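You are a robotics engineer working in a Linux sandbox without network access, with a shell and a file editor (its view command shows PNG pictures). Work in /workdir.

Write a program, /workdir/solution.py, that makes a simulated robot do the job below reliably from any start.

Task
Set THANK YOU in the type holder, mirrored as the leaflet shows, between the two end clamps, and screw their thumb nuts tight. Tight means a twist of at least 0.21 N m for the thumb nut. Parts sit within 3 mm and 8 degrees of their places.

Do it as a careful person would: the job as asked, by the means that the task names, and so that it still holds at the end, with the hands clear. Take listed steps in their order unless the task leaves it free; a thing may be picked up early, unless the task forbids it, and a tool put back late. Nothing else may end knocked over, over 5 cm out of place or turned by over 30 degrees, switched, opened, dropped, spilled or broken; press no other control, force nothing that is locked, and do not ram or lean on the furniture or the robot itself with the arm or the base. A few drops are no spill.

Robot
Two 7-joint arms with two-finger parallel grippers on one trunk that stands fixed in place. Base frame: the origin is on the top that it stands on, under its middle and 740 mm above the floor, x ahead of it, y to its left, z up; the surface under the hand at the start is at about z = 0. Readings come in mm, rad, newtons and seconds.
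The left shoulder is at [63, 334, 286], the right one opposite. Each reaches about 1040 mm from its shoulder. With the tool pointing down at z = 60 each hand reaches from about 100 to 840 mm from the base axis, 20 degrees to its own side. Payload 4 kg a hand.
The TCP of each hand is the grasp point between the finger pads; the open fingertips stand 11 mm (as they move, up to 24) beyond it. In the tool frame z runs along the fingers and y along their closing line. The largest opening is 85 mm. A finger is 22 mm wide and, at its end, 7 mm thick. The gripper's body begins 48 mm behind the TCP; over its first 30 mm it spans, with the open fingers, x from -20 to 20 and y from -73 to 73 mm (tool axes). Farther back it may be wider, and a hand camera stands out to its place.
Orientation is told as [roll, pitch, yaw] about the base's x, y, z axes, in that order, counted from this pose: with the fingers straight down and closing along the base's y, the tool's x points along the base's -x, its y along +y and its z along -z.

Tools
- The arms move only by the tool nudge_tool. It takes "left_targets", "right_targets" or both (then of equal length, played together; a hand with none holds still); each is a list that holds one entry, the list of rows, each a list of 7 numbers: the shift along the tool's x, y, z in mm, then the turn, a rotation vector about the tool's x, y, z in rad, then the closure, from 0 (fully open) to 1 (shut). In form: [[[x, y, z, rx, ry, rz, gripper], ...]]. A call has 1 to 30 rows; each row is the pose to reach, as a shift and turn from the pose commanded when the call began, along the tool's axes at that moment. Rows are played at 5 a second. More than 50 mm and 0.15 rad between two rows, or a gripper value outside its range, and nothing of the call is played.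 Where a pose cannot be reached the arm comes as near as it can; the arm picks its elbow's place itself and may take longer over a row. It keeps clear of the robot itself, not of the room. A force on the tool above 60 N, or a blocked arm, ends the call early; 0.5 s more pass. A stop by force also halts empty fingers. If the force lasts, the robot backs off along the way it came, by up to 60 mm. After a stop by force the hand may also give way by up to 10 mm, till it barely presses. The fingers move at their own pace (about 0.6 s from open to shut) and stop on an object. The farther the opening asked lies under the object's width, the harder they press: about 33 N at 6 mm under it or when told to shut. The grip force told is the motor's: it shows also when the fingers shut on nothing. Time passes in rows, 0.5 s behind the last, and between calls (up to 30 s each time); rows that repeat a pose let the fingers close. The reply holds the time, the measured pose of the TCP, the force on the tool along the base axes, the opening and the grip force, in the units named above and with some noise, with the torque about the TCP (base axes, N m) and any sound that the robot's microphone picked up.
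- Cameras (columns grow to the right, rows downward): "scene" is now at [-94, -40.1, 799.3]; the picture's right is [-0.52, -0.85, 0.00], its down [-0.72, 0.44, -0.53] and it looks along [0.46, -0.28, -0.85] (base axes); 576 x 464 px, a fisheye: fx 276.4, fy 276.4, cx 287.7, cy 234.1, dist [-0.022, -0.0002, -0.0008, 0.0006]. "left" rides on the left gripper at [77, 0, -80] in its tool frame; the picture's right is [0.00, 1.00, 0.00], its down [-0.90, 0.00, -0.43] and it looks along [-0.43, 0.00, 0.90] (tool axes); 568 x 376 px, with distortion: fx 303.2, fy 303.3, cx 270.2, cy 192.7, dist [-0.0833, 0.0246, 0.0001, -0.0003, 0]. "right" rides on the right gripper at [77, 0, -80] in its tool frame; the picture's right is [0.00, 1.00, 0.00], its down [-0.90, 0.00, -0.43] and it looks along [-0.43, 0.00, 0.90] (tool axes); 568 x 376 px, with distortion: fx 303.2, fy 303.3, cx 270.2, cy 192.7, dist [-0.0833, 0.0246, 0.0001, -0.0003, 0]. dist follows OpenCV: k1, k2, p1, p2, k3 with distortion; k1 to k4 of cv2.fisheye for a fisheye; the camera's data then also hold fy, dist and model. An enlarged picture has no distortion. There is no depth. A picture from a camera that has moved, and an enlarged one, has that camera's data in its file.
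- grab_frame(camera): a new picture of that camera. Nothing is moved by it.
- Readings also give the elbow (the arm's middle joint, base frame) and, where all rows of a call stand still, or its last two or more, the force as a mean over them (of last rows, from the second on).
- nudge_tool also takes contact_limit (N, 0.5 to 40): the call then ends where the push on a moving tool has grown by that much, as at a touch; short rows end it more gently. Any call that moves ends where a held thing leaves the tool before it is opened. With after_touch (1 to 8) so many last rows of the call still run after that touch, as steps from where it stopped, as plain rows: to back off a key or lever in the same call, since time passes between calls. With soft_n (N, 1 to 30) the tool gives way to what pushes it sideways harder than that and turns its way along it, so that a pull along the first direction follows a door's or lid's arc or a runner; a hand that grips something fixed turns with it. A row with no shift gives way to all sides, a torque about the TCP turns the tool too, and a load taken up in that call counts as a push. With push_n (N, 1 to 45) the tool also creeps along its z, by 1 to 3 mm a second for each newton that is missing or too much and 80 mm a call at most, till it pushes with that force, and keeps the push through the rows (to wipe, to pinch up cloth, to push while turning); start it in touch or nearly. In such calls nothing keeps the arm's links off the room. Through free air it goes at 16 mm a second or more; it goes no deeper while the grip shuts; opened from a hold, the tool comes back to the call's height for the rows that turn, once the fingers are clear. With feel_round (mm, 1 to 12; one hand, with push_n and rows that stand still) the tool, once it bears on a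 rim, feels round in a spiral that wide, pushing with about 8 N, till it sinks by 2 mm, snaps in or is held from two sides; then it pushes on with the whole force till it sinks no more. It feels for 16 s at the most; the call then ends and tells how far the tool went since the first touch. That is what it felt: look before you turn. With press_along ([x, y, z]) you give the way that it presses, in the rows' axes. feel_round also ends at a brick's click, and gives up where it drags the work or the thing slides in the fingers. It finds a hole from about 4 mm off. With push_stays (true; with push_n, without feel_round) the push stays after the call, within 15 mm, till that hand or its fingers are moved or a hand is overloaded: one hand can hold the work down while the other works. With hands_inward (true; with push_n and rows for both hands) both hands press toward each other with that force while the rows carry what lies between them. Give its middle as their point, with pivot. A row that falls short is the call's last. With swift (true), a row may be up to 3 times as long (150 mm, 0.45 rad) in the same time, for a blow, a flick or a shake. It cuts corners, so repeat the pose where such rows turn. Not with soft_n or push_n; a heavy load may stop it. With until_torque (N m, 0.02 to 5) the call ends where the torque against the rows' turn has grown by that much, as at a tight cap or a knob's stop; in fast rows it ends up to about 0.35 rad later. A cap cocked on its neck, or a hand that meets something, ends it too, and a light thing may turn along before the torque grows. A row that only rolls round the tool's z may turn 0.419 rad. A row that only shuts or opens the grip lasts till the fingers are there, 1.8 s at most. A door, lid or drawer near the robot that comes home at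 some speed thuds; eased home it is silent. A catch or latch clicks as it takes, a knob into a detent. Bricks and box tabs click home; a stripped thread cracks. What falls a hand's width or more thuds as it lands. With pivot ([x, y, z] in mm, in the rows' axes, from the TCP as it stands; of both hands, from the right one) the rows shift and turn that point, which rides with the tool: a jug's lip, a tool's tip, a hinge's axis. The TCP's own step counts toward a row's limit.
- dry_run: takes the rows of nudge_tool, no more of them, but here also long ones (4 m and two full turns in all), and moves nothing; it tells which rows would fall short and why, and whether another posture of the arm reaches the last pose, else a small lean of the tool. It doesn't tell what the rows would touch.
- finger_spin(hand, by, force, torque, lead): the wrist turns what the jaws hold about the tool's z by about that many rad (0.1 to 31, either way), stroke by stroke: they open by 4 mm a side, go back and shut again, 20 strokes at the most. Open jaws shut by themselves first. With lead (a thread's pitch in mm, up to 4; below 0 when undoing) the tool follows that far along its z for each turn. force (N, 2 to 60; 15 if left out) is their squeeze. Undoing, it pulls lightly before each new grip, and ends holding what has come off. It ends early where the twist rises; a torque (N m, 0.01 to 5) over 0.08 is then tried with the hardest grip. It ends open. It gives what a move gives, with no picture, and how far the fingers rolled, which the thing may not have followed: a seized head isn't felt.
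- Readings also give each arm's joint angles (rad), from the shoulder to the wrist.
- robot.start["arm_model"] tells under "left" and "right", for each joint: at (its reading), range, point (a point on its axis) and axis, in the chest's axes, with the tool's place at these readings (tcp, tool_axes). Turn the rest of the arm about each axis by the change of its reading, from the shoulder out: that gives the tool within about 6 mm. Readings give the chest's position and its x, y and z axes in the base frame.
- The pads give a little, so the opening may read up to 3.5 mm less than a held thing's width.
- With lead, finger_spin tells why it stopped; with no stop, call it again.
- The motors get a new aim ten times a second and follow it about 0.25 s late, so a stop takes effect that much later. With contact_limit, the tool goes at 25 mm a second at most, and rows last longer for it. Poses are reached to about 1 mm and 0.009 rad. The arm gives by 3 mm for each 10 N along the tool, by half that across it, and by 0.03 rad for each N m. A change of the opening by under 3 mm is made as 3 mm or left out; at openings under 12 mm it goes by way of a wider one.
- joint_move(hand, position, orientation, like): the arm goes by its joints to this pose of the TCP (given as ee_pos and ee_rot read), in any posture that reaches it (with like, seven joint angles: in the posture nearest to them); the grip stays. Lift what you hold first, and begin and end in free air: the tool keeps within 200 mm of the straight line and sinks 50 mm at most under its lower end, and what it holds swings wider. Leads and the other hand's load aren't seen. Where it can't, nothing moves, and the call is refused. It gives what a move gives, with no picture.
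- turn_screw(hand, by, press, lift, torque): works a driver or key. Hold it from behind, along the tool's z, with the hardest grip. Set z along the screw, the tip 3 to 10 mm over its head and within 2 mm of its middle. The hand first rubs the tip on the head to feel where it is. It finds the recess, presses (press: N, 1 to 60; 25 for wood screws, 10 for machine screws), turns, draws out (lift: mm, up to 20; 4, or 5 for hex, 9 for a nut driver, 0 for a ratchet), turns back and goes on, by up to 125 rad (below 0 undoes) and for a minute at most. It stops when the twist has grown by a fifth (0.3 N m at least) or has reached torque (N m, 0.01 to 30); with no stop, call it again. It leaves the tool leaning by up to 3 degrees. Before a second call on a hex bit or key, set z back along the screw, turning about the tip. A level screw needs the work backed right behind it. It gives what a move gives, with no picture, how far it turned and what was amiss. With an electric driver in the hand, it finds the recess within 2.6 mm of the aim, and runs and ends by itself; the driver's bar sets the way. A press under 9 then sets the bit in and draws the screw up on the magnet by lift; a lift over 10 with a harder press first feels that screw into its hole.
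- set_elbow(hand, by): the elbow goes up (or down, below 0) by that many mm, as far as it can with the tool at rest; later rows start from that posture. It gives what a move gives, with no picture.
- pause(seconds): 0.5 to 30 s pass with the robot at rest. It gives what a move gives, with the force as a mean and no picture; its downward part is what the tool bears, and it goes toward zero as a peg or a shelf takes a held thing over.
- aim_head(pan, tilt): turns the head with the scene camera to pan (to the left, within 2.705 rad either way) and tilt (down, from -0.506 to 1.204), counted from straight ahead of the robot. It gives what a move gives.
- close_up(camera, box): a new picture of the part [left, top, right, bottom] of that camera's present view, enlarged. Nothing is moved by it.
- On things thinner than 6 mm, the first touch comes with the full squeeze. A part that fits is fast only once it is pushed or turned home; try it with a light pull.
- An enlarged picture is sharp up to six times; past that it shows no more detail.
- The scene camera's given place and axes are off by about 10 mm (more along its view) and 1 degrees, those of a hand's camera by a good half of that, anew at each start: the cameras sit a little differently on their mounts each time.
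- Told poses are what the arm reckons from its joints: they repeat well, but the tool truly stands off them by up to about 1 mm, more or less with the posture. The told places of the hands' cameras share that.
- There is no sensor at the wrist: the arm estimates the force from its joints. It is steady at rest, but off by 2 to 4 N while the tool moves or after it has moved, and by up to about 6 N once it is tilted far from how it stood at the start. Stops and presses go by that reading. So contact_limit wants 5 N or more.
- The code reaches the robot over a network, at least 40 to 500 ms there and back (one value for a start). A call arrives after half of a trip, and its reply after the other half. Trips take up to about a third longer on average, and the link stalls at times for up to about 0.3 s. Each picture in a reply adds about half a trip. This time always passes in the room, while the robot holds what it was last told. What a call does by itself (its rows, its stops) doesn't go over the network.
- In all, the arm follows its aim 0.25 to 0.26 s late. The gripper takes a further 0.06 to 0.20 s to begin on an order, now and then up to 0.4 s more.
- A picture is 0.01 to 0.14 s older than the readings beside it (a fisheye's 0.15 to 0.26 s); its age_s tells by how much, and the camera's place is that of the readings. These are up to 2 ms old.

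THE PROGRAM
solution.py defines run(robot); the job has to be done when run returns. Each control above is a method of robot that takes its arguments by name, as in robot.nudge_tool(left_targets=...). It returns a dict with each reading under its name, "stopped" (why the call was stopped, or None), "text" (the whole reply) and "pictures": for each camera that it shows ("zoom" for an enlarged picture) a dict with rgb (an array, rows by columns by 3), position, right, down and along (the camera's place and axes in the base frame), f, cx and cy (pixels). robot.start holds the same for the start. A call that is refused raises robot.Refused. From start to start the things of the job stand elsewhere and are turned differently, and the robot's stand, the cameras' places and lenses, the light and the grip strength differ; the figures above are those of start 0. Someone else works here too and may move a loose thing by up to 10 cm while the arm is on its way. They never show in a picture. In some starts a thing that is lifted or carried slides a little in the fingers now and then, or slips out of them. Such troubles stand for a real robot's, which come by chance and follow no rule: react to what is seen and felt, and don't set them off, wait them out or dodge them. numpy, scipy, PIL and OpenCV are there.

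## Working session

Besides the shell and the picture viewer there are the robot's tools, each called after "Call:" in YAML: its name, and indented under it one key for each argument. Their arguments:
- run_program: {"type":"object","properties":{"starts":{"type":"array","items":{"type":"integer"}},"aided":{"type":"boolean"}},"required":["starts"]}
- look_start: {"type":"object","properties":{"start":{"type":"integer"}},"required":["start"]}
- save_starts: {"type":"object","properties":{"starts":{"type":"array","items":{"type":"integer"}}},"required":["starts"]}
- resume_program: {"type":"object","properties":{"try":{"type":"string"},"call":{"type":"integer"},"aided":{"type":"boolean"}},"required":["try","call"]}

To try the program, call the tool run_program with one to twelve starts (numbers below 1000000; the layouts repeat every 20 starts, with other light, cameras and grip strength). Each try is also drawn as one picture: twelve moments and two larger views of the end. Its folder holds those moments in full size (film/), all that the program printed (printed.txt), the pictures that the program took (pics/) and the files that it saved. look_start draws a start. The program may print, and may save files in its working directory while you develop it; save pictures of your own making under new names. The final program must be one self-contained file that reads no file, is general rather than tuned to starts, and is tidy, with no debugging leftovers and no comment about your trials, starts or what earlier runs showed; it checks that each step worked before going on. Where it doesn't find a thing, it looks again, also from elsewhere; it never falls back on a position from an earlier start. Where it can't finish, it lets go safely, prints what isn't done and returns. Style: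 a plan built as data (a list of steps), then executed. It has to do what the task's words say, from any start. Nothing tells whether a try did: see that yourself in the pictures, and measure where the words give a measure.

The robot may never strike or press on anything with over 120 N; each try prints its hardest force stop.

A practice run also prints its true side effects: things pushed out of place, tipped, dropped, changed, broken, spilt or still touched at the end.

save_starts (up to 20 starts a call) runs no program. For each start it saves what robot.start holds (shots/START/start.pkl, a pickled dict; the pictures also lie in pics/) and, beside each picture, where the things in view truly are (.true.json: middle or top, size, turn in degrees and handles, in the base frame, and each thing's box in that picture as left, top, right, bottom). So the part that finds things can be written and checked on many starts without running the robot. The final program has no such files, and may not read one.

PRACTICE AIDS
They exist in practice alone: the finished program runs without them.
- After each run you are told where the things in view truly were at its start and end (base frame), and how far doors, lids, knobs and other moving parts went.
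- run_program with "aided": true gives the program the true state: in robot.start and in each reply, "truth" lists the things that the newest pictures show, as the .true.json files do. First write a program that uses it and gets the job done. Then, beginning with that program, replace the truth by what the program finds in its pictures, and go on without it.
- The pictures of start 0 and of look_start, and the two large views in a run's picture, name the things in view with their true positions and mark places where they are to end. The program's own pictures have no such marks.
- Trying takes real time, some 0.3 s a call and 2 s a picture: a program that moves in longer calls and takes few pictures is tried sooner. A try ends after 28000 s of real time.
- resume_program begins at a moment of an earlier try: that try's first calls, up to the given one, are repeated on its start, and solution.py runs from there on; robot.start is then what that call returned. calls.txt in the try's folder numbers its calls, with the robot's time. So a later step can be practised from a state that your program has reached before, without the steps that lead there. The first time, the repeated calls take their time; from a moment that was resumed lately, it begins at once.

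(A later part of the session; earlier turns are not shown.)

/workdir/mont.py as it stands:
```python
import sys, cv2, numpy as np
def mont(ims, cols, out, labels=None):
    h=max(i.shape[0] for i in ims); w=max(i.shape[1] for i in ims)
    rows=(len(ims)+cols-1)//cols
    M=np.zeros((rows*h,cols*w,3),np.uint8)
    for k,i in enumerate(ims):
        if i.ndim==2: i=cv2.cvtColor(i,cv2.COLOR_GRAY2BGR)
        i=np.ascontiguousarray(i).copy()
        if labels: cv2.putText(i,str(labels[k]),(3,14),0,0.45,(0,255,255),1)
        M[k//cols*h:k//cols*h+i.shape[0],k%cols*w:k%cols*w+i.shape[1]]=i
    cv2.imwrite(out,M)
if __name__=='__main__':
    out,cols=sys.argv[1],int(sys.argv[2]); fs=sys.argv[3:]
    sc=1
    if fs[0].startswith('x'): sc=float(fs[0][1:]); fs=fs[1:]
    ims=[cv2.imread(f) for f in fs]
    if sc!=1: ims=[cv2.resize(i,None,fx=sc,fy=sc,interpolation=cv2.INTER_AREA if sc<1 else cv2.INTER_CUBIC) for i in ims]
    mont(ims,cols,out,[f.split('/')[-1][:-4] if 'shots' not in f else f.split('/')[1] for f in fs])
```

```bash
cd /workdir && cat src/d_room.py
```

```text
# ---------------------------------------------------------------------------------- planning

HOLDER_BOXES = [(0, 0, 124, 56, PLATE_TOP), (0, 0, 142, 11, PLATE_TOP), (0, 0, 59, 12, RAIL_TOP),
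                (0, 50, 78, 5, RAIL_TOP), (0, -50, 78, 5, RAIL_TOP),
                (STUD_X, 0, 4, 4, STUD_TOP), (-STUD_X, 0, 4, 4, STUD_TOP)]
TABLE_CELLS = grid(np.arange(-550, 551, 50), np.arange(-350, 351, 50), 15).reshape(-1, 3)
FREE_SPOTS = grid(np.arange(-300, 301, 60), np.arange(-250, 111, 60)).reshape(-1, 3)
PITCHES = np.arange(-8, 9) * 0.1
RESTS = [(360, HIGH), (460, HIGH), (350, 450), (245, 135)]  # radius from the shoulder, and height
TABLE = Solid(frame(z=-50), (2000, 2000, 50))
PLAY = 10.0  # the fingers open by this much more than a part is wide


@dataclass
class Hold:
    arm: Arm
    part: Part
    grip: np.ndarray  # the hand's frame in the part's
    width: float

    def pose(self, place):
        return self.arm.unwound(place @ self.grip)

    def balls(self):
        corners = Part(self.part.kind, inv(self.grip)).corners()
        return np.vstack([hand_balls(round(self.width + PLAY)), np.c_[corners, np.zeros(len(corners))]])


def effort(hold, goal):
    """A rough measure in seconds, by which plain, near and well seen holds come first."""
    arm, pick, put = hold.arm, hold.pose(hold.part.place), hold.pose(goal)
    awkwardness = 8 * abs(pick[4]) + 3 * max(arm.strain(pick), arm.strain(put)) ** 2
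    return travel(arm.pose, above(pick), above(put)) + awkwardness + hold.part.seen_from / 300


def paths(arm, start, end):
    """Paths between two poses: the plain arc, then detours, the shortest first."""
    start, end = arm.polar(start), arm.polar(end)
    yield arm.arcs([start, end])
    dice = np.random.default_rng(0)

    def raised(polar, height):
        return np.r_[polar[:2], max(polar[2], height), polar[3:]]

    def astray(share):
        polar = dice.normal(start + (end - start) * share, (0.2, 90, 0, 1, 0.15))
        return np.r_[polar[:2], dice.uniform(CARRY, HIGH + 30), polar[3:]]

    detours = [[np.r_[start[:3], end[3:]]], [np.r_[end[:3], start[3:]]], [raised(end, start[2])],
               [raised(start, end[2])], [raised(start, HIGH), raised(end, HIGH)]]
    detours += [[np.r_[polar[0], radius, 135, roll, 0] for polar in (start, end)]
                for radius in (225, 245) for roll in (start[3], end[3], -2, -1, 0, 1, 2)]
    detours += [[astray(0.5)] for _ in range(100)] + [[astray(0.15), astray(0.85)] for _ in range(400)]
    yield from sorted((arm.arcs([start, *vias, end]) for vias in detours
                       if all(arm.strain(via) < 1 for via in arm.poses(vias))), key=len)


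class Room:
    """What is known of the table, and the ways that the arms can take over it."""

    def __init__(self, arms):
        self.arms = arms
        self.fixed = POST + [arm.column for arm in arms]
        self.holder, self.furniture = None, []
        self.loose, self.placed = [], {}
        self.unseen = np.ones(len(TABLE_CELLS), bool)
        self.barred = []

    @property
    def obstacles(self):
        return self.fixed + self.furniture

    def furnish(self, views):
        leaflet, _ = max((find_leaflet(view, self.holder) for view in views), key=lambda found: found[1])
        wall, _ = max((find_wall(view, self.holder) for view in views), key=lambda found: found[1])
        sheet = leaflet @ frame(0, -7, 0, pi / 2, -pi / 3)
        self.furniture = [Solid(sheet @ frame(150, 0, -20), (150, 210, 20), 8),
                          Solid(leaflet @ frame(0, 155, 125), (210, 35, 130), 8),
                          Solid(wall @ frame(0, 200, 500), (2000, 200, 1000))]

    def holder_solids(self):
        return [Solid(self.holder @ frame(x, y, top / 2), (a, b, top / 2)) for x, y, a, b, top in HOLDER_BOXES]

    def neighbours(self, place, but=None):
        """The low things round a place."""
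        parts = [part for part in (*self.loose, *self.placed.values())
                 if part is not but and apart(part.place, place) < 150]
        return [solid for part in parts for solid in part.solids()] + self.holder_solids()

    def parts(self, kind):
        return [part for part in self.loose if part.kind == kind]

    def on_holder(self, place):
        x, y, _ = apply(inv(self.holder), place[:3, 3])
        return abs(x) < 128 and abs(y) < 60

    def is_free(self, spot, but):
        return clearance(np.r_[spot[:2, 3], 5, 70], self.neighbours(spot, but) + self.obstacles) > 0

    # What the pictures show

    def in_sight(self, eye, points, solids, radius=0.0):
        """For each point, whether a cone of that radius from the eye to it is clear of the solids."""
        points = np.reshape(points, (-1, 1, 3))
        lengths = norm(points - eye, axis=-1, keepdims=True)
        shares = 45 / lengths + (1 - 45 / lengths) * np.linspace(0, 1, 24)[:, None]
        rays = eye + shares * (points - eye)
        return np.all([(solid.distance(rays) > radius * shares[..., 0]).all(1) for solid in solids], axis=0)

    def in_plain_view(self, view, points, solids):
        points = np.reshape(points, (-1, 3))
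        around = points[:, None] + grid([-25, 25], [-25, 25]).reshape(-1, 3)
        sharp = norm(points - view.eye, axis=1) ** 2 / view.eye[2] < 1.9 * view.picture["f"]
        return sharp & np.isfinite(view.colours(around)).all((1, 2)) & self.in_sight(view.eye, points, solids, 20)

    def notice(self, view, base, screens=None):
        """Takes the parts in a picture into the list.  Given what may screen parts, strikes out the missing."""
        if screens is not None:
            screens = screens + self.obstacles
            self.unseen &= ~self.in_plain_view(view, apply(base, TABLE_CELLS), screens)
            self.loose = [part for part in self.loose if self.on_holder(part.place)
                          or not self.in_plain_view(view, part.top, screens)[0]]
        seen = []
        for _, part in sorted((hit for family in FAMILIES for hit in match(view, base, family)),
                              key=lambda hit: -hit[0]):
            if not any(part.overlaps(other) for other in seen):
                seen.append(part)
                if not self.on_holder(part.place) and self.in_sight(view.eye, part.top, self.obstacles)[0]:
                    self.enter(part, view)

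    def enter(self, part, view):
        part.seen_from = norm(view.eye - part.top)
        same = [other for other in self.loose if part.overlaps(other) or
                other.kind == part.kind and apart(part.place, other.place) < 30]
        if all(part.seen_from < max(other.seen_from, 300) for other in same):
            self.loose = [other for other in self.loose if other not in same] + [part]

    def lose(self, place):
        """Marks the table round a place as to be looked at anew."""
        self.unseen |= norm(apply(self.holder, TABLE_CELLS)[:, :2] - place[:2, 3], axis=1) < 150

    # Ways

    def easy(self, arm, joints, path, others=(), elbow_free=False):
        """For each pose of a path, whether the joints are off their ends and the links are clear."""
        postures, links = arm.follow(joints, path, elbow_free)
        least_spare, least_gap = (0.02, 0) if elbow_free else (0.06, 8)
        off_ends = (arm.spare(postures) > np.minimum(least_spare, arm.spare(joints) - 0.03)).all(1)
        solids = [solid for solid in (*self.obstacles, *others) if solid is not arm.column]
        gaps = np.min([solid.distance(links[..., :3]).min(1) for solid in solids], axis=0) - LINK
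        return off_ends & (gaps > least_gap) & (np.abs(postures[:, 2] - joints[2]) < 0.8)

    def way(self, arm, start, end, balls, others=()):
        """The poses of the quickest clear way between two, or None."""
        solids = [*self.obstacles, *others]
        margin = min(20, clearance(place_balls([start, end], balls), solids) - 1)
        clear = (path for path in paths(arm, start, end) if clearance(place_balls(path, balls), solids) > margin
                 and clearance(place_balls(subdivide([start, *path], 15), balls), solids) > margin)
        joints = arm.posture(start)
        return next((path for path in clear if self.easy(arm, joints, path, others)[1:].all()), None)

    def allows(self, arm, poses, balls, margin):
        """Whether the arm can go straight through the poses."""
        if max(map(arm.strain, poses)) > 1:
            return False
        if any(arm is other and travel(poses[0], pose) < 0.15 for other, pose in self.barred):
            return False
        if clearance(place_balls(np.linspace(poses[0], poses[-1], 5), balls), self.obstacles) < margin:
            return False
        joints = arm.posture(poses[0])
        return arm.spare(joints).min() > 0.09 and self.easy(arm, joints, np.array(poses)).all()

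    def fits(self, hold, place, low_things=()):
        """Whether the hand can come down to the part, or with it, at that place."""
        pose, balls = hold.pose(place), hold.balls()
        return (clearance(place_balls(np.linspace(pose, above(pose), 7), balls), low_things) > 0.9
                and self.allows(hold.arm, [above(pose), pose], balls, 4))

    def holds(self, part, any_way=False):
        """The holds by which a part can be taken: those to put it in by, or any."""
        shape, low_things = part.shape, self.neighbours(part.place, part) + [TABLE]
        for arm, (x, turn, width, direct), pitch in itertools.product(self.arms, shape.holds, PITCHES):
            if any_way or (direct and not pitch):
                tips = frame(x, 0, shape.tip_height + 11 * abs(np.sin(pitch)), turn, pitch)
                hold = Hold(arm, part, tips @ frame(z=tip_depth(width)), width)
                if self.fits(hold, part.place, low_things):
                    yield hold

    def goals(self, hold, step):
        """The frames in which the hold can put its part in place."""
        symmetry = hold.part.shape.symmetry
        for yaw in np.arange(symmetry) * 2 * pi / symmetry:
            goal = hold.arm.holder @ frame(*step.place) @ frame(yaw=yaw)
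            if step.action != "screw" or 0.6 < hold.arm.polar(hold.pose(goal))[3] < 2.2:
                yield goal

    def spots(self, holder, but):
        """Frames on the table in which a part can be laid down."""
        places = [holder @ frame(*spot) for spot in FREE_SPOTS]
        return [place @ frame(yaw=yaw) for place in places if self.is_free(place, but)
                for yaw in np.arange(0.2, 2 * pi, pi / 3)]

    def can_carry(self, hold, goal):
        arm, pick, put = hold.arm, above(hold.pose(hold.part.place)), above(hold.pose(goal))
        return self.fits(hold, goal) and self.way(arm, pick, put, hold.balls()) is not None

    def can_fetch(self, hold):
        return self.way(hold.arm, hold.arm.pose, above(hold.pose(hold.part.place)), hold.balls()) is not None

    def is_handy(self, part, step):
        """Whether a part can be put in place with ease from where it lies."""
        return any(self.can_carry(hold, goal) for hold in self.holds(part)
                   if not hold.arm.strain(hold.pose(part.place)) for goal in self.goals(hold, step))

    def plan(self, step):
        """A hold, the part's goal, and whether that is its place in the holder and not just a handier one."""
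        parts = self.parts(step.kind)
        transfers = [(hold, goal) for part in parts for hold in self.holds(part) for goal in self.goals(hold, step)]
        for hold, goal in sorted(transfers, key=lambda transfer: effort(*transfer)):
            if self.can_carry(hold, goal) and self.can_fetch(hold):
                return hold, goal, True
        holds = [hold for part in parts for hold in self.holds(part, any_way=True)]
        for hold in sorted(holds, key=lambda hold: effort(hold, hold.part.place))[:24]:
            spots = [spot for spot in self.spots(hold.arm.holder, hold.part) if hold.arm.strain(hold.pose(spot)) < 0.6]
            if self.can_fetch(hold):
                handy = (spot for spot in sorted(spots, key=lambda spot: effort(hold, spot))
                         if self.fits(hold, spot) and self.is_handy(Part(step.kind, spot), step))
                for spot in itertools.islice(handy, 5):
                    if self.can_carry(hold, spot):
                        return hold, spot, False
        return None

    def outlooks(self, point, heights):
        """Arms and poses from which a hand's camera has the point in the middle, the handiest first."""
        choices = [(arm, arm.unwound(frame(*point[:2], height, yaw) @ frame(39 - 0.48 * height)))
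                   for arm in self.arms for height in heights for yaw in np.arange(0, 2 * pi, pi / 6)]
        for arm, pose in sorted(choices, key=lambda choice: travel(choice[0].pose, choice[1])):
            if (self.in_sight(apply(frame(*pose), CAMERA), point, self.obstacles, 10)[0]
                    and self.allows(arm, [pose], hand_balls(FULL_OPENING), 20)):
                yield arm, pose

    def rests(self, arm):
        """Poses in which an arm can wait, as far as it can swing to either side; the handiest first."""
        start, _, _, roll, _ = arm.polar(arm.pose)
        found = []
        for sense in (1, -1):
            for bearing in np.arange(start + sense * 0.125, sense * 2.9, sense * 0.25):
                poses = arm.poses([(bearing, radius, z, np.clip(roll, -1.5, 1.5), 0) for radius, z in RESTS])
                poses = [pose for pose in poses if self.allows(arm, [pose], hand_balls(FULL_OPENING), 20)]
                if not poses:
                    break
                found += [pose for pose in poses if abs(apply(inv(self.holder), pose[:3])[0]) < 800]
        return sorted(found, key=lambda pose: travel(arm.pose, pose) + norm(pose[:2] - arm.shoulder[:2]) / 200
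                      - norm(pose[:2] + arm.shoulder[:2] * (-1, 1)) / 100)
```

```bash
cd /workdir && cat src/e_job.py; cat src/z_debug.py; cat build.sh; cat brief.sh
```

```text
# ---------------------------------------------------------------------------------- the work

# The hand's x, z and yaw in the holder's frame for the views by which its camera is calibrated.
CALIBRATION_VIEWS = [(-50, 220, 0), (-100, 110, 0), (100, 110, 0), (100, 110, pi), (-100, 110, pi), (50, 220, pi)]
HOLDER_FIT = ([15, 15, 8, 0.02, 0.02, 0.03], (15, 5, 2))
STANDING_FIT = ([3, 3, 0.1, 0.002, 0.002, 0.1], (3, 1.5, 1.2))
HELD_FIT = ([2, 2, 1, 0.01, 0.05, 0.02], (3, 1.5, 1.2))
LOW = 62.0  # the height of the TCP at which the fingertips are just above a block on the table
ATTEMPTS = 8


class Job:
    def __init__(self, robot):
        self.robot = robot
        self.arms = [Arm(robot, name) for name in ("left", "right")]
        self.room = Room(self.arms)
        self.scene_mount = np.eye(4)
        self.hold = None

    # Getting about

    def other(self, arm):
        return self.arms[arm is self.arms[0]]

    def follow(self, arm, path):
        """Plays a path.  The elbow drifts aside as the hand turns, and is raised again when need be."""
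        raised = False
        while len(path):
            easy = self.room.easy(arm, arm.joints, path[:ROWS], self.other(arm).solids(), elbow_free=True)
            stretch = path[:len(easy) if easy.all() else np.argmin(easy)]
            passable = len(stretch) and arm.would_pass(stretch)
            if passable:
                hindrance = arm.play(stretch)
                if hindrance:
                    raise Setback(f"the {arm.name} arm was stopped on its way: {hindrance}")
                path = path[len(stretch):]
            elif raised:
                self.room.barred.append((arm, path[-1]))
                raise Setback(f"the {arm.name} arm cannot go the way that was planned")
            raised = not (passable and easy.all()) or arm.swivel(arm.joints) > 0.4
            if raised:
                arm.raise_elbow()

    def balls(self, arm):
        """Balls that fill the hand and what it holds."""
        if self.hold and self.hold.arm is arm:
            return self.hold.balls()
        return hand_balls(round(arm.opening))

    def travel(self, arm, pose):
        """Takes an arm to a pose.  It first draws back if the other arm cannot get out of its way."""
        for _ in range(2):
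            path = self.room.way(arm, arm.pose, pose, self.balls(arm))
            if path is None:
                break
            sweep = [arm.follow(arm.posture(arm.pose), path)[1], place_balls([*path, above(pose, 30)], self.balls(arm))]
            if self.make_room(self.other(arm), np.vstack([part.reshape(-1, 4) for part in sweep])):
                return self.follow(arm, path)
            self.rest(arm, sorted(self.room.rests(arm), key=lambda rest: -norm(rest[:2] - self.other(arm).pose[:2])))
        self.room.barred.append((arm, pose))
        raise Setback(f"the {arm.name} arm has no clear way")

    def make_room(self, arm, sweep):
        """Takes an arm out of the way of the other.  Returns whether that worked."""
        gap = clearance(sweep, arm.solids())
        if gap < 50:
            gaps = [(min(clearance(sweep, arm.solids(pose)), 70), pose) for pose in self.room.rests(arm)]
            self.rest(arm, [pose for wider, pose in sorted(gaps, key=lambda pair: -pair[0]) if wider > max(gap, 0) + 10])
        return clearance(sweep, arm.solids()) > 5

    def rest(self, arm, poses):
        for pose in itertools.islice(poses, 4):
            path = self.room.way(arm, arm.pose, pose, self.balls(arm), self.other(arm).solids())
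            if path is not None:
                return self.follow(arm, path)

    def views_of(self, point, heights):
        """Views of a point by the hands' cameras, each from another side."""
        tried = []
        while True:
            choices = ((arm, pose) for arm, pose in self.room.outlooks(point, heights)
                       if all(abs(wrap(pose[3] - yaw)) > 1 for yaw in tried))
            arm, pose = next(choices, (None, None))
            if arm is None:
                return
            tried.append(pose[3])
            with suppress(Setback):
                self.travel(arm, pose)
                yield arm, arm.look()

    # Finding things

    def scene(self):
        return View(self.robot.grab_frame(camera="scene")["pictures"]["scene"], self.scene_mount)

    def scene_tiles(self, scene):
        """Enlarged pictures that cover the table."""
        tiles, size = [], scene.rgb.shape[1::-1]
        for x, y in itertools.product((-380, 0, 380), (-160, 160)):
            corners = scene.pixels(apply(self.room.holder, grid([x - 230, x + 230], [y - 200, y + 200]))).reshape(-1, 2)
            low, high = np.clip([corners.min(0), corners.max(0)], 0, size)
            if (high - low).min() > 20:
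                with suppress(self.robot.Refused):
                    reply = self.robot.close_up(camera="scene", box=[*map(int, low), *map(int, high)])
                    tiles.append(reply["pictures"]["zoom"])
        return tiles

    def spot_holder(self):
        """A view of the scene that shows the holder, and the holder's frame in it."""
        scene = View(self.robot.start["pictures"]["scene"], self.scene_mount)
        for pan in (0, -0.6, 0.6, None):
            holder = find_holder(scene)
            if holder is not None:
                return scene, holder
            if pan is not None:
                self.robot.aim_head(pan=pan, tilt=1.0)
                scene = self.scene()
        raise Setback("the type holder is not to be seen")

    def overlook_holder(self):
        """The holder's frame as a hand's camera sees it from high up."""
        for _, view in self.views_of(self.room.holder[:3, 3], [HIGH]):
            guess = find_holder(view)
            if guess is None or travel(pose_of(inv(guess) @ self.room.holder), np.zeros(5)) > 0.4:
                guess = self.room.holder
            _, share, traced = fit(view, HOLDER_EDGES, guess, *HOLDER_FIT)
            if share > 0.5:
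                return calibrate([view], [traced], guess, HAND_MOUNT, FREE_ON_TABLE)[1]
        raise Setback("the hands' cameras do not find the type holder")

    def calibrate_hand(self, arm):
        """Finds the mount of the hand's camera and the holder's frame.  Returns the pictures taken."""
        room, views, traces = self.room, [], []
        for x, z, yaw in CALIBRATION_VIEWS:
            polar = arm.polar(arm.unwound(room.holder @ frame(x, 0, z, yaw)))
            choices = [arm.poses(polar + (0, out, up, turn, 0)) for out, up, turn in sorted(
                itertools.product((0, 40, -40, 80, -80, -120, -160), (0, 50), (0, 0.5, -0.5)),
                key=lambda change: norm(np.multiply(change, (1, 1, 100))))]
            pose = next((pose for pose in choices if room.allows(arm, [pose], hand_balls(FULL_OPENING), 20)), None)
            if pose is not None:
                with suppress(Setback):
                    self.travel(arm, pose)
                    view = arm.look()
                    _, share, traced = fit(view, HOLDER_EDGES, room.holder, *HOLDER_FIT)
                    if share > 0.25:
                        views.append(view)
                        traces.append(traced)
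        if len(views) >= 3:
            mount, holder, _ = calibrate(views, traces, room.holder, HAND_MOUNT, FREE_ON_TABLE)
            views = [View(view.picture, mount) for view in views]
            traces = [trace(view, HOLDER_EDGES, holder, 2) for view in views]
            mount, holder, error = calibrate(views, traces, holder, HAND_MOUNT, FREE_ON_TABLE)
            if error < 0.5:
                arm.mount, arm.holder = mount, holder
                return [view.picture for view in views]
        print(f"The {arm.name} hand's camera could not be calibrated, so that hand is left out.")
        return []

    def survey(self):
        room = self.room
        for arm in self.arms:
            if arm.pose[2] < HIGH:
                arm.move(above(arm.pose, HIGH))
        scene, room.holder = self.spot_holder()
        traced = fit(scene, HOLDER_EDGES, room.holder, HOLDER_FIT[0], (15, 8, 6))[2]
        tiles = self.scene_tiles(scene)
        room.furnish([scene])

        def align(holder):
            room.holder = holder
            self.scene_mount = calibrate([scene], [traced], holder, SCENE_MOUNT, np.full(6, 1e-4))[0]
            room.furnish([View(scene.picture, self.scene_mount)])

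        for arm in self.arms:
            if arm.joints[1] < 0:
                arm.unfold(next((pose for pose in room.rests(arm) if pose[2] >= HIGH), arm.pose))
        align(self.overlook_holder())
        pictures = {}
        for arm in sorted(self.arms, key=lambda arm: apart(arm.hand, room.holder)):
            pictures[arm] = self.calibrate_hand(arm)
            if pictures[arm]:
                align(arm.holder)
        room.arms = [arm for arm in self.arms if pictures[arm]]
        for tile in tiles:
            room.notice(View(tile, self.scene_mount), room.holder)
        for arm in room.arms:
            for picture in pictures[arm][::5]:
                room.notice(View(picture, arm.mount), arm.holder)

    def take_in(self, view, base):
        screens = [solid for arm in self.arms for solid in arm.solids()]
        if self.hold:
            screens += Part(self.hold.part.kind, self.hold.arm.hand @ inv(self.hold.grip)).solids()
        self.room.notice(view, base, screens)

    def search(self, kind):
        """Looks for a part from the head, then with the hands wherever the table has not been seen."""
        room = self.room
        for thorough in (False, True):
            room.unseen |= thorough
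            if not thorough:
                for tile in self.scene_tiles(self.scene()):
                    self.take_in(View(tile, self.scene_mount), room.holder)
            while not room.parts(kind) and room.unseen.any():
                cells = apply(room.holder, TABLE_CELLS)
                crowds = (norm(cells[:, None] - cells[room.unseen], axis=-1) < 160).sum(1)
                index = np.argmax(crowds * room.unseen)
                room.unseen[index] = False
                for arm, view in itertools.islice(self.views_of(cells[index], [220, HIGH]), 1):
                    self.take_in(view, arm.holder)
            if room.parts(kind):
                return
        raise Setback(f"no {kind} is to be found")

    # Handling parts

    def inspect(self, hold):
        """Looks at the part under the hand.  Returns whether it is still about there, and can be taken so."""
        room, arm, old = self.room, hold.arm, hold.part
        view = arm.look()
        room.loose.remove(old)
        self.take_in(view, arm.holder)
        part = min(room.parts(old.kind), key=lambda part: apart(part.place, old.place), default=None)
        if part is None or apart(part.place, old.place) > 20:
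            room.lose(old.place)
            return False
        place, share, _ = fit(view, part.shape.edges, part.place, *STANDING_FIT)
        x, y, _, yaw, _ = pose_of(place if share > 0.5 else part.place)
        old_yaw = pose_of(old.place)[3]
        turn = wrap(yaw - old_yaw, 2 * pi / part.shape.symmetry)
        part.place, hold.part = frame(x, y, part.place[2, 3], old_yaw + turn), part
        return abs(turn) < 0.3 and room.fits(hold, part.place, room.neighbours(part.place, part))

    def pick_up(self, hold):
        arm, pose = hold.arm, hold.pose(hold.part.place)
        if not arm.feel(above(pose, pose[2] + 25), pose):
            raise Setback(f"the fingers met something on the way down to the {hold.part.kind}")
        arm.set_opening(0)
        if abs(arm.width - hold.width) > 2.5:
            arm.set_opening(hold.width + PLAY)
            raise Setback(f"the fingers did not shut on the {hold.part.kind}")
        self.room.loose.remove(hold.part)
        self.hold = hold
        arm.go(above(pose))

    def check_hold(self):
        """Measures how the part sits in the fingers.  Returns the view."""
        hold, arm = self.hold, self.hold.arm
        if abs(arm.width - hold.width) > 2.5:
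            raise Setback(f"the {hold.part.kind} has slipped")
        view = arm.look()
        place, share, _ = fit(view, hold.part.shape.edges, arm.hand @ inv(hold.grip), *HELD_FIT, pose_of(hold.grip)[3])
        if share < 0.5:
            raise Setback(f"the {hold.part.kind} does not sit in the fingers as it should")
        hold.grip = inv(place) @ arm.hand
        return view

    def check_stand(self, level):
        """Measures the hold more closely, now that the part is known to stand at that level."""
        hold, arm = self.hold, self.hold.arm
        view, place = arm.look(), arm.hand @ inv(hold.grip)
        ray = Part(hold.part.kind, place).top - view.eye
        guess = frame(*place[:3, 3] + ray * (level - place[2, 3]) / ray[2], pose_of(place)[3])
        place, share, _ = fit(view, hold.part.shape.edges, guess, *STANDING_FIT)
        if share > 0.5:
            hold.grip = inv(place) @ arm.hand

    def lower(self, goal, *offsets):
        """Takes the part slowly through offsets (x, z) from its goal.  Returns how high above that it ends."""
        hold, arm = self.hold, self.hold.arm
        if offsets:
            arm.feel(*(hold.pose(arm.holder @ frame(x, 0, z) @ inv(arm.holder) @ goal) for x, z in offsets))
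        return (arm.hand @ inv(hold.grip))[2, 3] - goal[2, 3]

    def let_go(self):
        hold, self.hold = self.hold, None
        hold.arm.set_opening(hold.width + PLAY)

    def lift(self, arm):
        if arm.pose[2] < CARRY - 3:
            arm.go(above(arm.pose))

    def lay_down(self, spot):
        """Lays the part on the table, if the spot is free."""
        hold = self.hold
        self.take_in(hold.arm.look(), hold.arm.holder)
        if not self.room.is_free(spot, None):
            raise Setback("the spot on the table is taken")
        self.lower(spot, (0, 25), (0, -1))
        self.let_go()
        self.room.loose.append(Part(hold.part.kind, spot))
        self.lift(hold.arm)

    # The three actions; each begins with the part held over its goal

    def hang(self, step, goal, depth=2.5):
        """Puts the part's hole over the stud and lowers it till it is less than depth above its goal."""
        arm = self.hold.arm
        for _ in range(3):
            self.check_hold()
            height = self.lower(goal, (0, STUD_TOP - step.place[2] + 5), (0, depth - 3.5))
            if height > depth:
                arm.stay(2, push_n=10, feel_round=3)
                height = self.lower(goal)
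            if height < depth:
                return self.let_go()
            self.lift(arm)
        raise Setback(f"the {step.kind} does not go over the stud")

    def set(self, step, goal):
        """Lowers the block a little to the right of its place, and slides it against its neighbour."""
        arm, lead = self.hold.arm, min(3, COLUMNS[-1] - step.place[0])
        over_rails = RAIL_TOP - PLATE_TOP + 3
        self.check_hold()
        for _ in range(4):
            height = self.lower(goal, (3, 35), (3, over_rails), (lead, over_rails), (lead, -2.5))
            if height < 5:
                self.check_stand(PLATE_TOP)
                self.lower(goal, (0, 0))
                return self.let_go()
            if height < over_rails + 2:
                self.check_stand(RAIL_TOP)
                self.lift(arm)
            else:
                self.lift(arm)
                self.check_hold()
        raise Setback(f"the {step.kind} block does not go down between the rails")

    def screw(self, step, goal):
        arm = self.hold.arm
        self.hang(step, goal, depth=10)
        for _ in range(6):
            if arm.spin():
                return
        raise Setback("the nut does not come tight")

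    def verify(self, arm, step, goal):
        self.lift(arm)
        part = Part(step.kind, goal)
        part.place, share, _ = fit(arm.look(), part.shape.edges, goal, *STANDING_FIT)
        error = untwist(inv(goal) @ part.place)
        if share < 0.5 or norm(error[:3]) > 3 or norm(error[3:]) > 0.12:
            raise Setback(f"the {step.kind} does not sit in its place")
        self.room.placed[step] = part

    # The plan

    def attempt(self, step):
        """Puts a part in place, or does what must come first: finds it, or lays it where it is handier."""
        room = self.room
        if not room.parts(step.kind):
            self.search(step.kind)
        plan = room.plan(step)
        if plan is None:
            room.barred.clear()
            for arm, view in itertools.islice(self.views_of(room.parts(step.kind)[0].top, [150, 220, HIGH]), 1):
                self.take_in(view, arm.holder)
            raise Setback(f"there is no way to take the {step.kind}")
        hold, goal, final = plan
        arm = hold.arm
        arm.opening = hold.width + PLAY
        self.travel(arm, above(hold.pose(hold.part.place)))
        if self.inspect(hold):
            self.pick_up(hold)
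            self.travel(arm, above(hold.pose(goal)))
            if final:
                getattr(self, step.action)(step, goal)
                self.verify(arm, step, goal)
            else:
                self.lay_down(goal)

    def recover(self):
        """Gets the hands empty and up."""
        hold = self.hold
        if hold and hold.arm.width < 15:
            self.room.lose(hold.arm.hand)
            self.let_go()
        for arm in self.arms:
            self.lift(arm)
        if self.hold:
            spots = sorted(self.room.spots(hold.arm.holder, None), key=lambda spot: travel(hold.arm.pose, hold.pose(spot)))
            for spot in itertools.islice((spot for spot in spots if self.room.fits(hold, spot)), 1):
                self.travel(hold.arm, above(hold.pose(spot)))
                self.lay_down(spot)

    def carry_out(self, step):
        for _ in range(ATTEMPTS):
            try:
                self.recover()
                if not self.hold:
                    self.attempt(step)
            except Setback as setback:
                print(f"Setback: {setback}.")
            if step in self.room.placed:
                print(f"Done: {step}.")
                return True
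        return False

    def finish(self):
        for _ in range(3):
            with suppress(Setback):
                self.recover()
        for arm in self.arms:
            if arm.pose[2] < HIGH - 50:
                with suppress(Setback):
                    self.rest(arm, (pose for pose in self.room.rests(arm) if pose[2] >= HIGH))


def run(robot):
    job = Job(robot)
    try:
        job.survey()
    except Setback as setback:
        print(f"Nothing is done: {setback}.")
        return
    for step in PLAN:
        if not job.carry_out(step):
            break
    job.finish()
    for step in PLAN:
        if step not in job.room.placed:
            print(f"Not done: {step}.")


# ================================================================ debug wrapper (not part of the final file)
import time as _time, pickle as _pickle, traceback as _tb
np.set_printoptions(suppress=True, linewidth=220, precision=2)
_T0 = _time.time(); _run = run; _S = {'n': 0, 't': 0, 'pics': []}
import builtins as _b
_F = []
def _out(*a):
    if not _F: _F.append(open('log.txt', 'w'))
    _b.print(*a, file=_F[0], flush=True)
def _log(*a): _out(f"[{_S['n']} t{_S['t']:.0f} r{_time.time()-_T0:.0f}]", *a)
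def print(*a):
    _out(*a)
    if not str(a[0]).startswith(('Done', 'Not done')): _b.print(_S['n'], str(a[0])[:100])
_LIMIT = 1000; _NOSPIN = True
class _Abort(BaseException): pass
class _Spy:
    def __init__(s, r): s._r = r; s.start = r.start; s.Refused = r.Refused
    def __getattr__(s, name):
        f = getattr(s._r, name)
        def g(**k):
            if _S['t'] > _LIMIT or _S.get('stop'): raise _Abort()
            t = _time.time(); r = f(**k); _S['n'] += 1; _S['t'] = r.get('t', _S['t']); dt = round(_time.time() - t, 1)
            h = k.get('hand') or ('left' if 'left_targets' in k else 'right')
            if name in ('grab_frame', 'close_up'):
                _S['pics'].append((_S['n'], list(r['pictures'].values())[0], k['camera'], r.get('truth')))
            elif name == 'dry_run':
                if 'fall short' in r['text']: _log('dry', r['text'])
            elif f'{h}_ee_pos' in r:
                rows = k.get(f'{h}_targets', [[]])[0]
                extra = [l for l in r['text'].split('\n') if not l.startswith(('t:', 'left_', 'right_', 'chest', 'head pan', 'left joints allow', 'right joints allow'))]
                _log(name[:5], h[0], len(rows), {a: b for a, b in k.items() if a not in ('hand', 'like', 'position', 'orientation') and 'targets' not in a} or '', r[f'{h}_ee_pos'], r[f'{h}_ee_rot'], 'F', r[f'{h}_force'], 'w', r[f'{h}_width'], 'q', np.array(r[f'{h}_joint angles']), dt, extra or '')
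                if 'left the tool' in r['text']:
                    _b.print(_S['n'], 'SLIP', h, r[f'{h}_ee_pos']); s.pause(seconds=1)
                    for cam in (h, 'scene'): s.grab_frame(camera=cam)
            return r
        return g
def _wrap(owner, name, show):
    f = getattr(owner, name) if not isinstance(owner, dict) else owner[name]
    def g(*a, **k):
        t = _time.process_time(); r = f(*a, **k)
        try:
            m = show(r, *a, **k)
            if m is not None: _log(name, m, f'cpu {_time.process_time()-t:.1f}')
        except Exception: _tb.print_exc()
        return r
    if isinstance(owner, dict): owner[name] = g
    else: setattr(owner, name, g)
def _p(m): return pose_of(m)[:4]
_wrap(globals(), 'fit', lambda r, view, edges, guess, spread, *a: f"share {r[1]:.2f} n {len(r[2])} d {untwist(inv(guess) @ r[0])*[1,1,1,57.3,57.3,57.3]} at {_p(r[0])}")
_wrap(globals(), 'calibrate', lambda r, *a: f"mount {untwist(r[0])*[1,1,1,57.3,57.3,57.3]} holder {_p(r[1])*[1,1,1,57.3]} err {r[2]:.2f}")
_wrap(globals(), 'find_leaflet', lambda r, v, h: f"{_p(inv(h) @ r[0])} {r[1]:.2f}")
_wrap(globals(), 'find_wall', lambda r, v, h: f"{_p(inv(h) @ r[0])} {r[1]:.2f}")
_seen = set()
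def _notice(r, room, view, base, screens=None):
    new = [p for p in room.loose if id(p) not in _seen]; _seen.update(map(id, new)); _keep.extend(new)
    return ' '.join(f"{p.kind}{np.round(_p(p.place)[[0,1,3]]*[1,1,57.3]).astype(int).tolist()}" for p in new) + ' | ' + ' '.join(sorted(p.kind for p in room.loose)) + f' unseen {room.unseen.sum()}'
_keep = []
_wrap(Room, 'notice', _notice)
_wrap(Room, 'plan', lambda r, room, step: f"{step}: " + (f"{r[0].arm.name} {'final' if r[2] else 'RELOC'} pick {r[0].pose(r[0].part.place)} put {r[0].pose(r[1])}" if r else 'NONE'))
_wrap(Job, 'lower', lambda r, job, goal, *o: f"{o} -> {r:.1f}" + (f" part {untwist(inv(goal) @ job.hold.arm.hand @ inv(job.hold.grip))*[1,1,1,57.3,57.3,57.3]}"))
_wrap(Job, '__init__', lambda r, job, robot: _S.update(job=job))
_search = Job.search
def _search2(job, kind):
    _log('SEARCH', kind); _S['searches'] = _S.get('searches', 0) + 1
    if _S['searches'] > 5: raise _Abort()
    try: return _search(job, kind)
    except Setback: _S['stop'] = True; raise
Job.search = _search2
if _NOSPIN:
    _verify = Job.verify
    Arm.spin = lambda arm: True
    Job.verify = lambda job, arm, step, goal: _verify(job, arm, step, goal @ frame(z=7.5 * (step.kind == 'nut')))
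def run(robot):
    try: _run(_Spy(robot))
    except _Abort: _log('ABORTED')
    except Exception: _tb.print_exc()
    finally:
        j = _S.get('job'); _pickle.dump((_S['pics'], {**{a.name: (a.mount, a.holder) for a in j.arms}, 'scene': (j.scene_mount, j.room.holder)}), open('pics.pkl', 'wb')); _log('end'); _b.print('end', _S['n'], _S['t'])
#!/bin/sh
cd /workdir
cat src/[a-e]_*.py > solution.py
cp solution.py sol.py
if [ "$1" = dbg ]; then cat src/z_debug.py >> solution.py; fi
#!/bin/sh
# brief.sh RUNDIR : setbacks etc.
f=$1/log.txt; [ -f $f ] || f=$1/printed.txt
grep -E "Setback|SEARCH|RELOC|dry |stopped|NONE|Traceback|Error|ABORT|joint|feel_round|Not done|Nothing|left out" $f | grep -v "torque asked" | cut -c1-${2:-170} | uniq
```

```bash
cd /workdir; cat tmp/data.py; cat tmp/t_job.py; cat pv.py; ls; ls runs 2>/dev/null | tail -40
```

```text
import sys,pickle,glob; sys.path.insert(0,'/workdir')
from sol import *
import sol
np.set_printoptions(suppress=True,linewidth=200,precision=2)
def kind(t):
    n=t['name'].split(); return n[1].upper() if n[0]=='letter' else 'heart' if n[0]=='heart' else n[-1]
def load(run):
    P,C=pickle.load(open(f'/workdir/runs/{run}/pics.pkl','rb'))
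    for n,p,cam,truth in P:
        if C[cam][1] is None: continue
        things=truth['things'] if isinstance(truth,dict) and 'things' in truth else truth
        yield n,cam,View(p,C[cam][0]),C[cam][1],things
if __name__=='__main__':
    for n,cam,v,H,T in load('018_start4'):
        if n in (3,175,176): print(n,cam,v.rgb.shape,T)
"""kinematic dry run of the whole Job logic with true perception"""
import sys; sys.path.insert(0,'/workdir/tmp')
from t_plan import *
T=[0]; LOG=[]
def _set(arm):
    arm.hand=arm.aim=frame(*arm.pose); arm.pose=arm.unwound(arm.aim,arm.senses[1]*arm.joints[6])
def play(arm,path,**o):
    for F in frame(*np.array(path).T):
        for _ in range(3): arm.joints,_=arm.toward(arm.joints,F,True)
    T[0]+=len(path)/5+.8; arm.pose=np.array(path[-1]); _set(arm)
    g=min(clearance(np.c_[np.array([s.place[:3,3] for s in a.solids()]),[s.radius for s in a.solids()]],b.solids()) for a,b in (arm.both,arm.both[::-1]))
    if g<5: print('   ARMS CLOSE',round(g))
def would_pass(arm,path): return arm.spare(arm.follow(arm.joints,np.array(path),True)[0]).min()>0
def raise_elbow(arm):
    q=arm.posture(arm.pose); T[0]+=1.5
    if arm.spare(q).min()>0: arm.joints=q
def unfold(arm,pose): arm.pose=pose; arm.joints=arm.posture(pose); _set(arm); T[0]+=17
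def set_opening(arm,o):
    arm.opening=o; arm.width=o if o else arm.job.want; T[0]+=1.5
Arm.play,Arm.would_pass,Arm.raise_elbow,Arm.unfold,Arm.set_opening=play,would_pass,raise_elbow,unfold,set_opening
Arm.spin=lambda arm: True
class V: picture=1
Arm.look=lambda arm: V
class J(Job):
    def inspect(s,hold): s.want=hold.width; return True
    def check_hold(s): pass
    def check_stand(s,l): pass
    def take_in(s,*a): pass
    def hang(s,step,goal,depth=2.5): s.lower(goal,(0,0)); s.let_go()
    def verify(s,arm,step,goal): s.lift(arm); s.room.placed[step]=Part(step.kind,goal)
    def search(s,kind): raise Setback('search')
def go(s,seed):
    arms,room=setup(s); T[0]=0; t0=time.time()
    if seed: shuffle(room,seed*100+s)
    j=J.__new__(J); j.arms=arms; j.room=room; j.hold=None
    for a in arms: a.both=arms; a.job=j
    sol.fit=lambda *a:(None,1,None); sol.trace=lambda *a:None; sol.calibrate=lambda *a:(np.eye(4),room.holder,0); sol.View=lambda *a:V
    print('START',s,'rests',[len(list(room.rests(a))) for a in arms])
    try:
        j.get_ready() if hasattr(j,'get_ready') else [(a.pose[2]<HIGH and a.move(above(a.pose,HIGH)), a.joints[1]<0 and a.unfold(next(p for p in room.rests(a) if p[2]>=330))) for a in arms]
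        next(j.views_of(room.holder[:3,3],[HIGH]))
        n={a:len(j.calibrate_hand(a)) for a in sorted(arms,key=lambda a:apart(a.hand,room.holder))}
    except Setback as e: print('survey',e); return
    room.arms=[a for a in arms if n[a]]
    for step in PLAN:
        if room.parts(step.kind) and not j.carry_out(step): print('FAILED',step,[pose_of(p.place) for p in room.parts(step.kind)]); break
    j.finish()
    print('  views',[n[a] for a in arms],'t',round(T[0]),'cpu',round(time.time()-t0),'end z',[round(a.pose[2]) for a in arms]); sys.stdout.flush()
sol.print=lambda *a: None if a[0].startswith('Done') else print('   ',*a)
if __name__=='__main__':
    for s in sys.argv[2:]: go(int(s),int(sys.argv[1]))
"""pv.py COLS RUN:n,n,n RUN:n ... -> tmp/m.png"""
import sys,pickle; sys.path.insert(0,'/workdir')
import numpy as np, cv2
from mont import mont
ims=[];lab=[]
for a in sys.argv[2:]:
    run,ns=a.split(':'); P=pickle.load(open(f'/workdir/runs/{run}/pics.pkl','rb')); P=P[0] if isinstance(P,tuple) else P
    for n in ns.split(','):
        p=min(P,key=lambda p:abs(p[0]-int(n))); im=p[1]['rgb'][...,::-1]
        if im.shape[1]>600: im=cv2.resize(im,None,fx=568/im.shape[1],fy=568/im.shape[1],interpolation=cv2.INTER_AREA)
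        ims.append(im[:376]); lab.append(f'{run} {p[0]}')
mont(ims,int(sys.argv[1]),'/workdir/tmp/m.png',lab)
brief.sh
build.sh
dbg.py
ed.py
explib.py
mont.py
pics
pv.py
runs
shots
sol.py
solution.py
src
start0
tmp
vis.py
002_start1
003_start1
004_start1
005_start1
006_start1
007_start1
008_start1
009_start1
010_start1
011_start1
012_start1
013_start1
014_start1
015_start1
016_start1
016_start3
017_start0
017_start16
017_start19
017_start2
017_start5
017_start8
018_start10
018_start11
018_start12
018_start13
018_start14
018_start16
018_start17
018_start18
018_start4
018_start6
018_start7
018_start9
```

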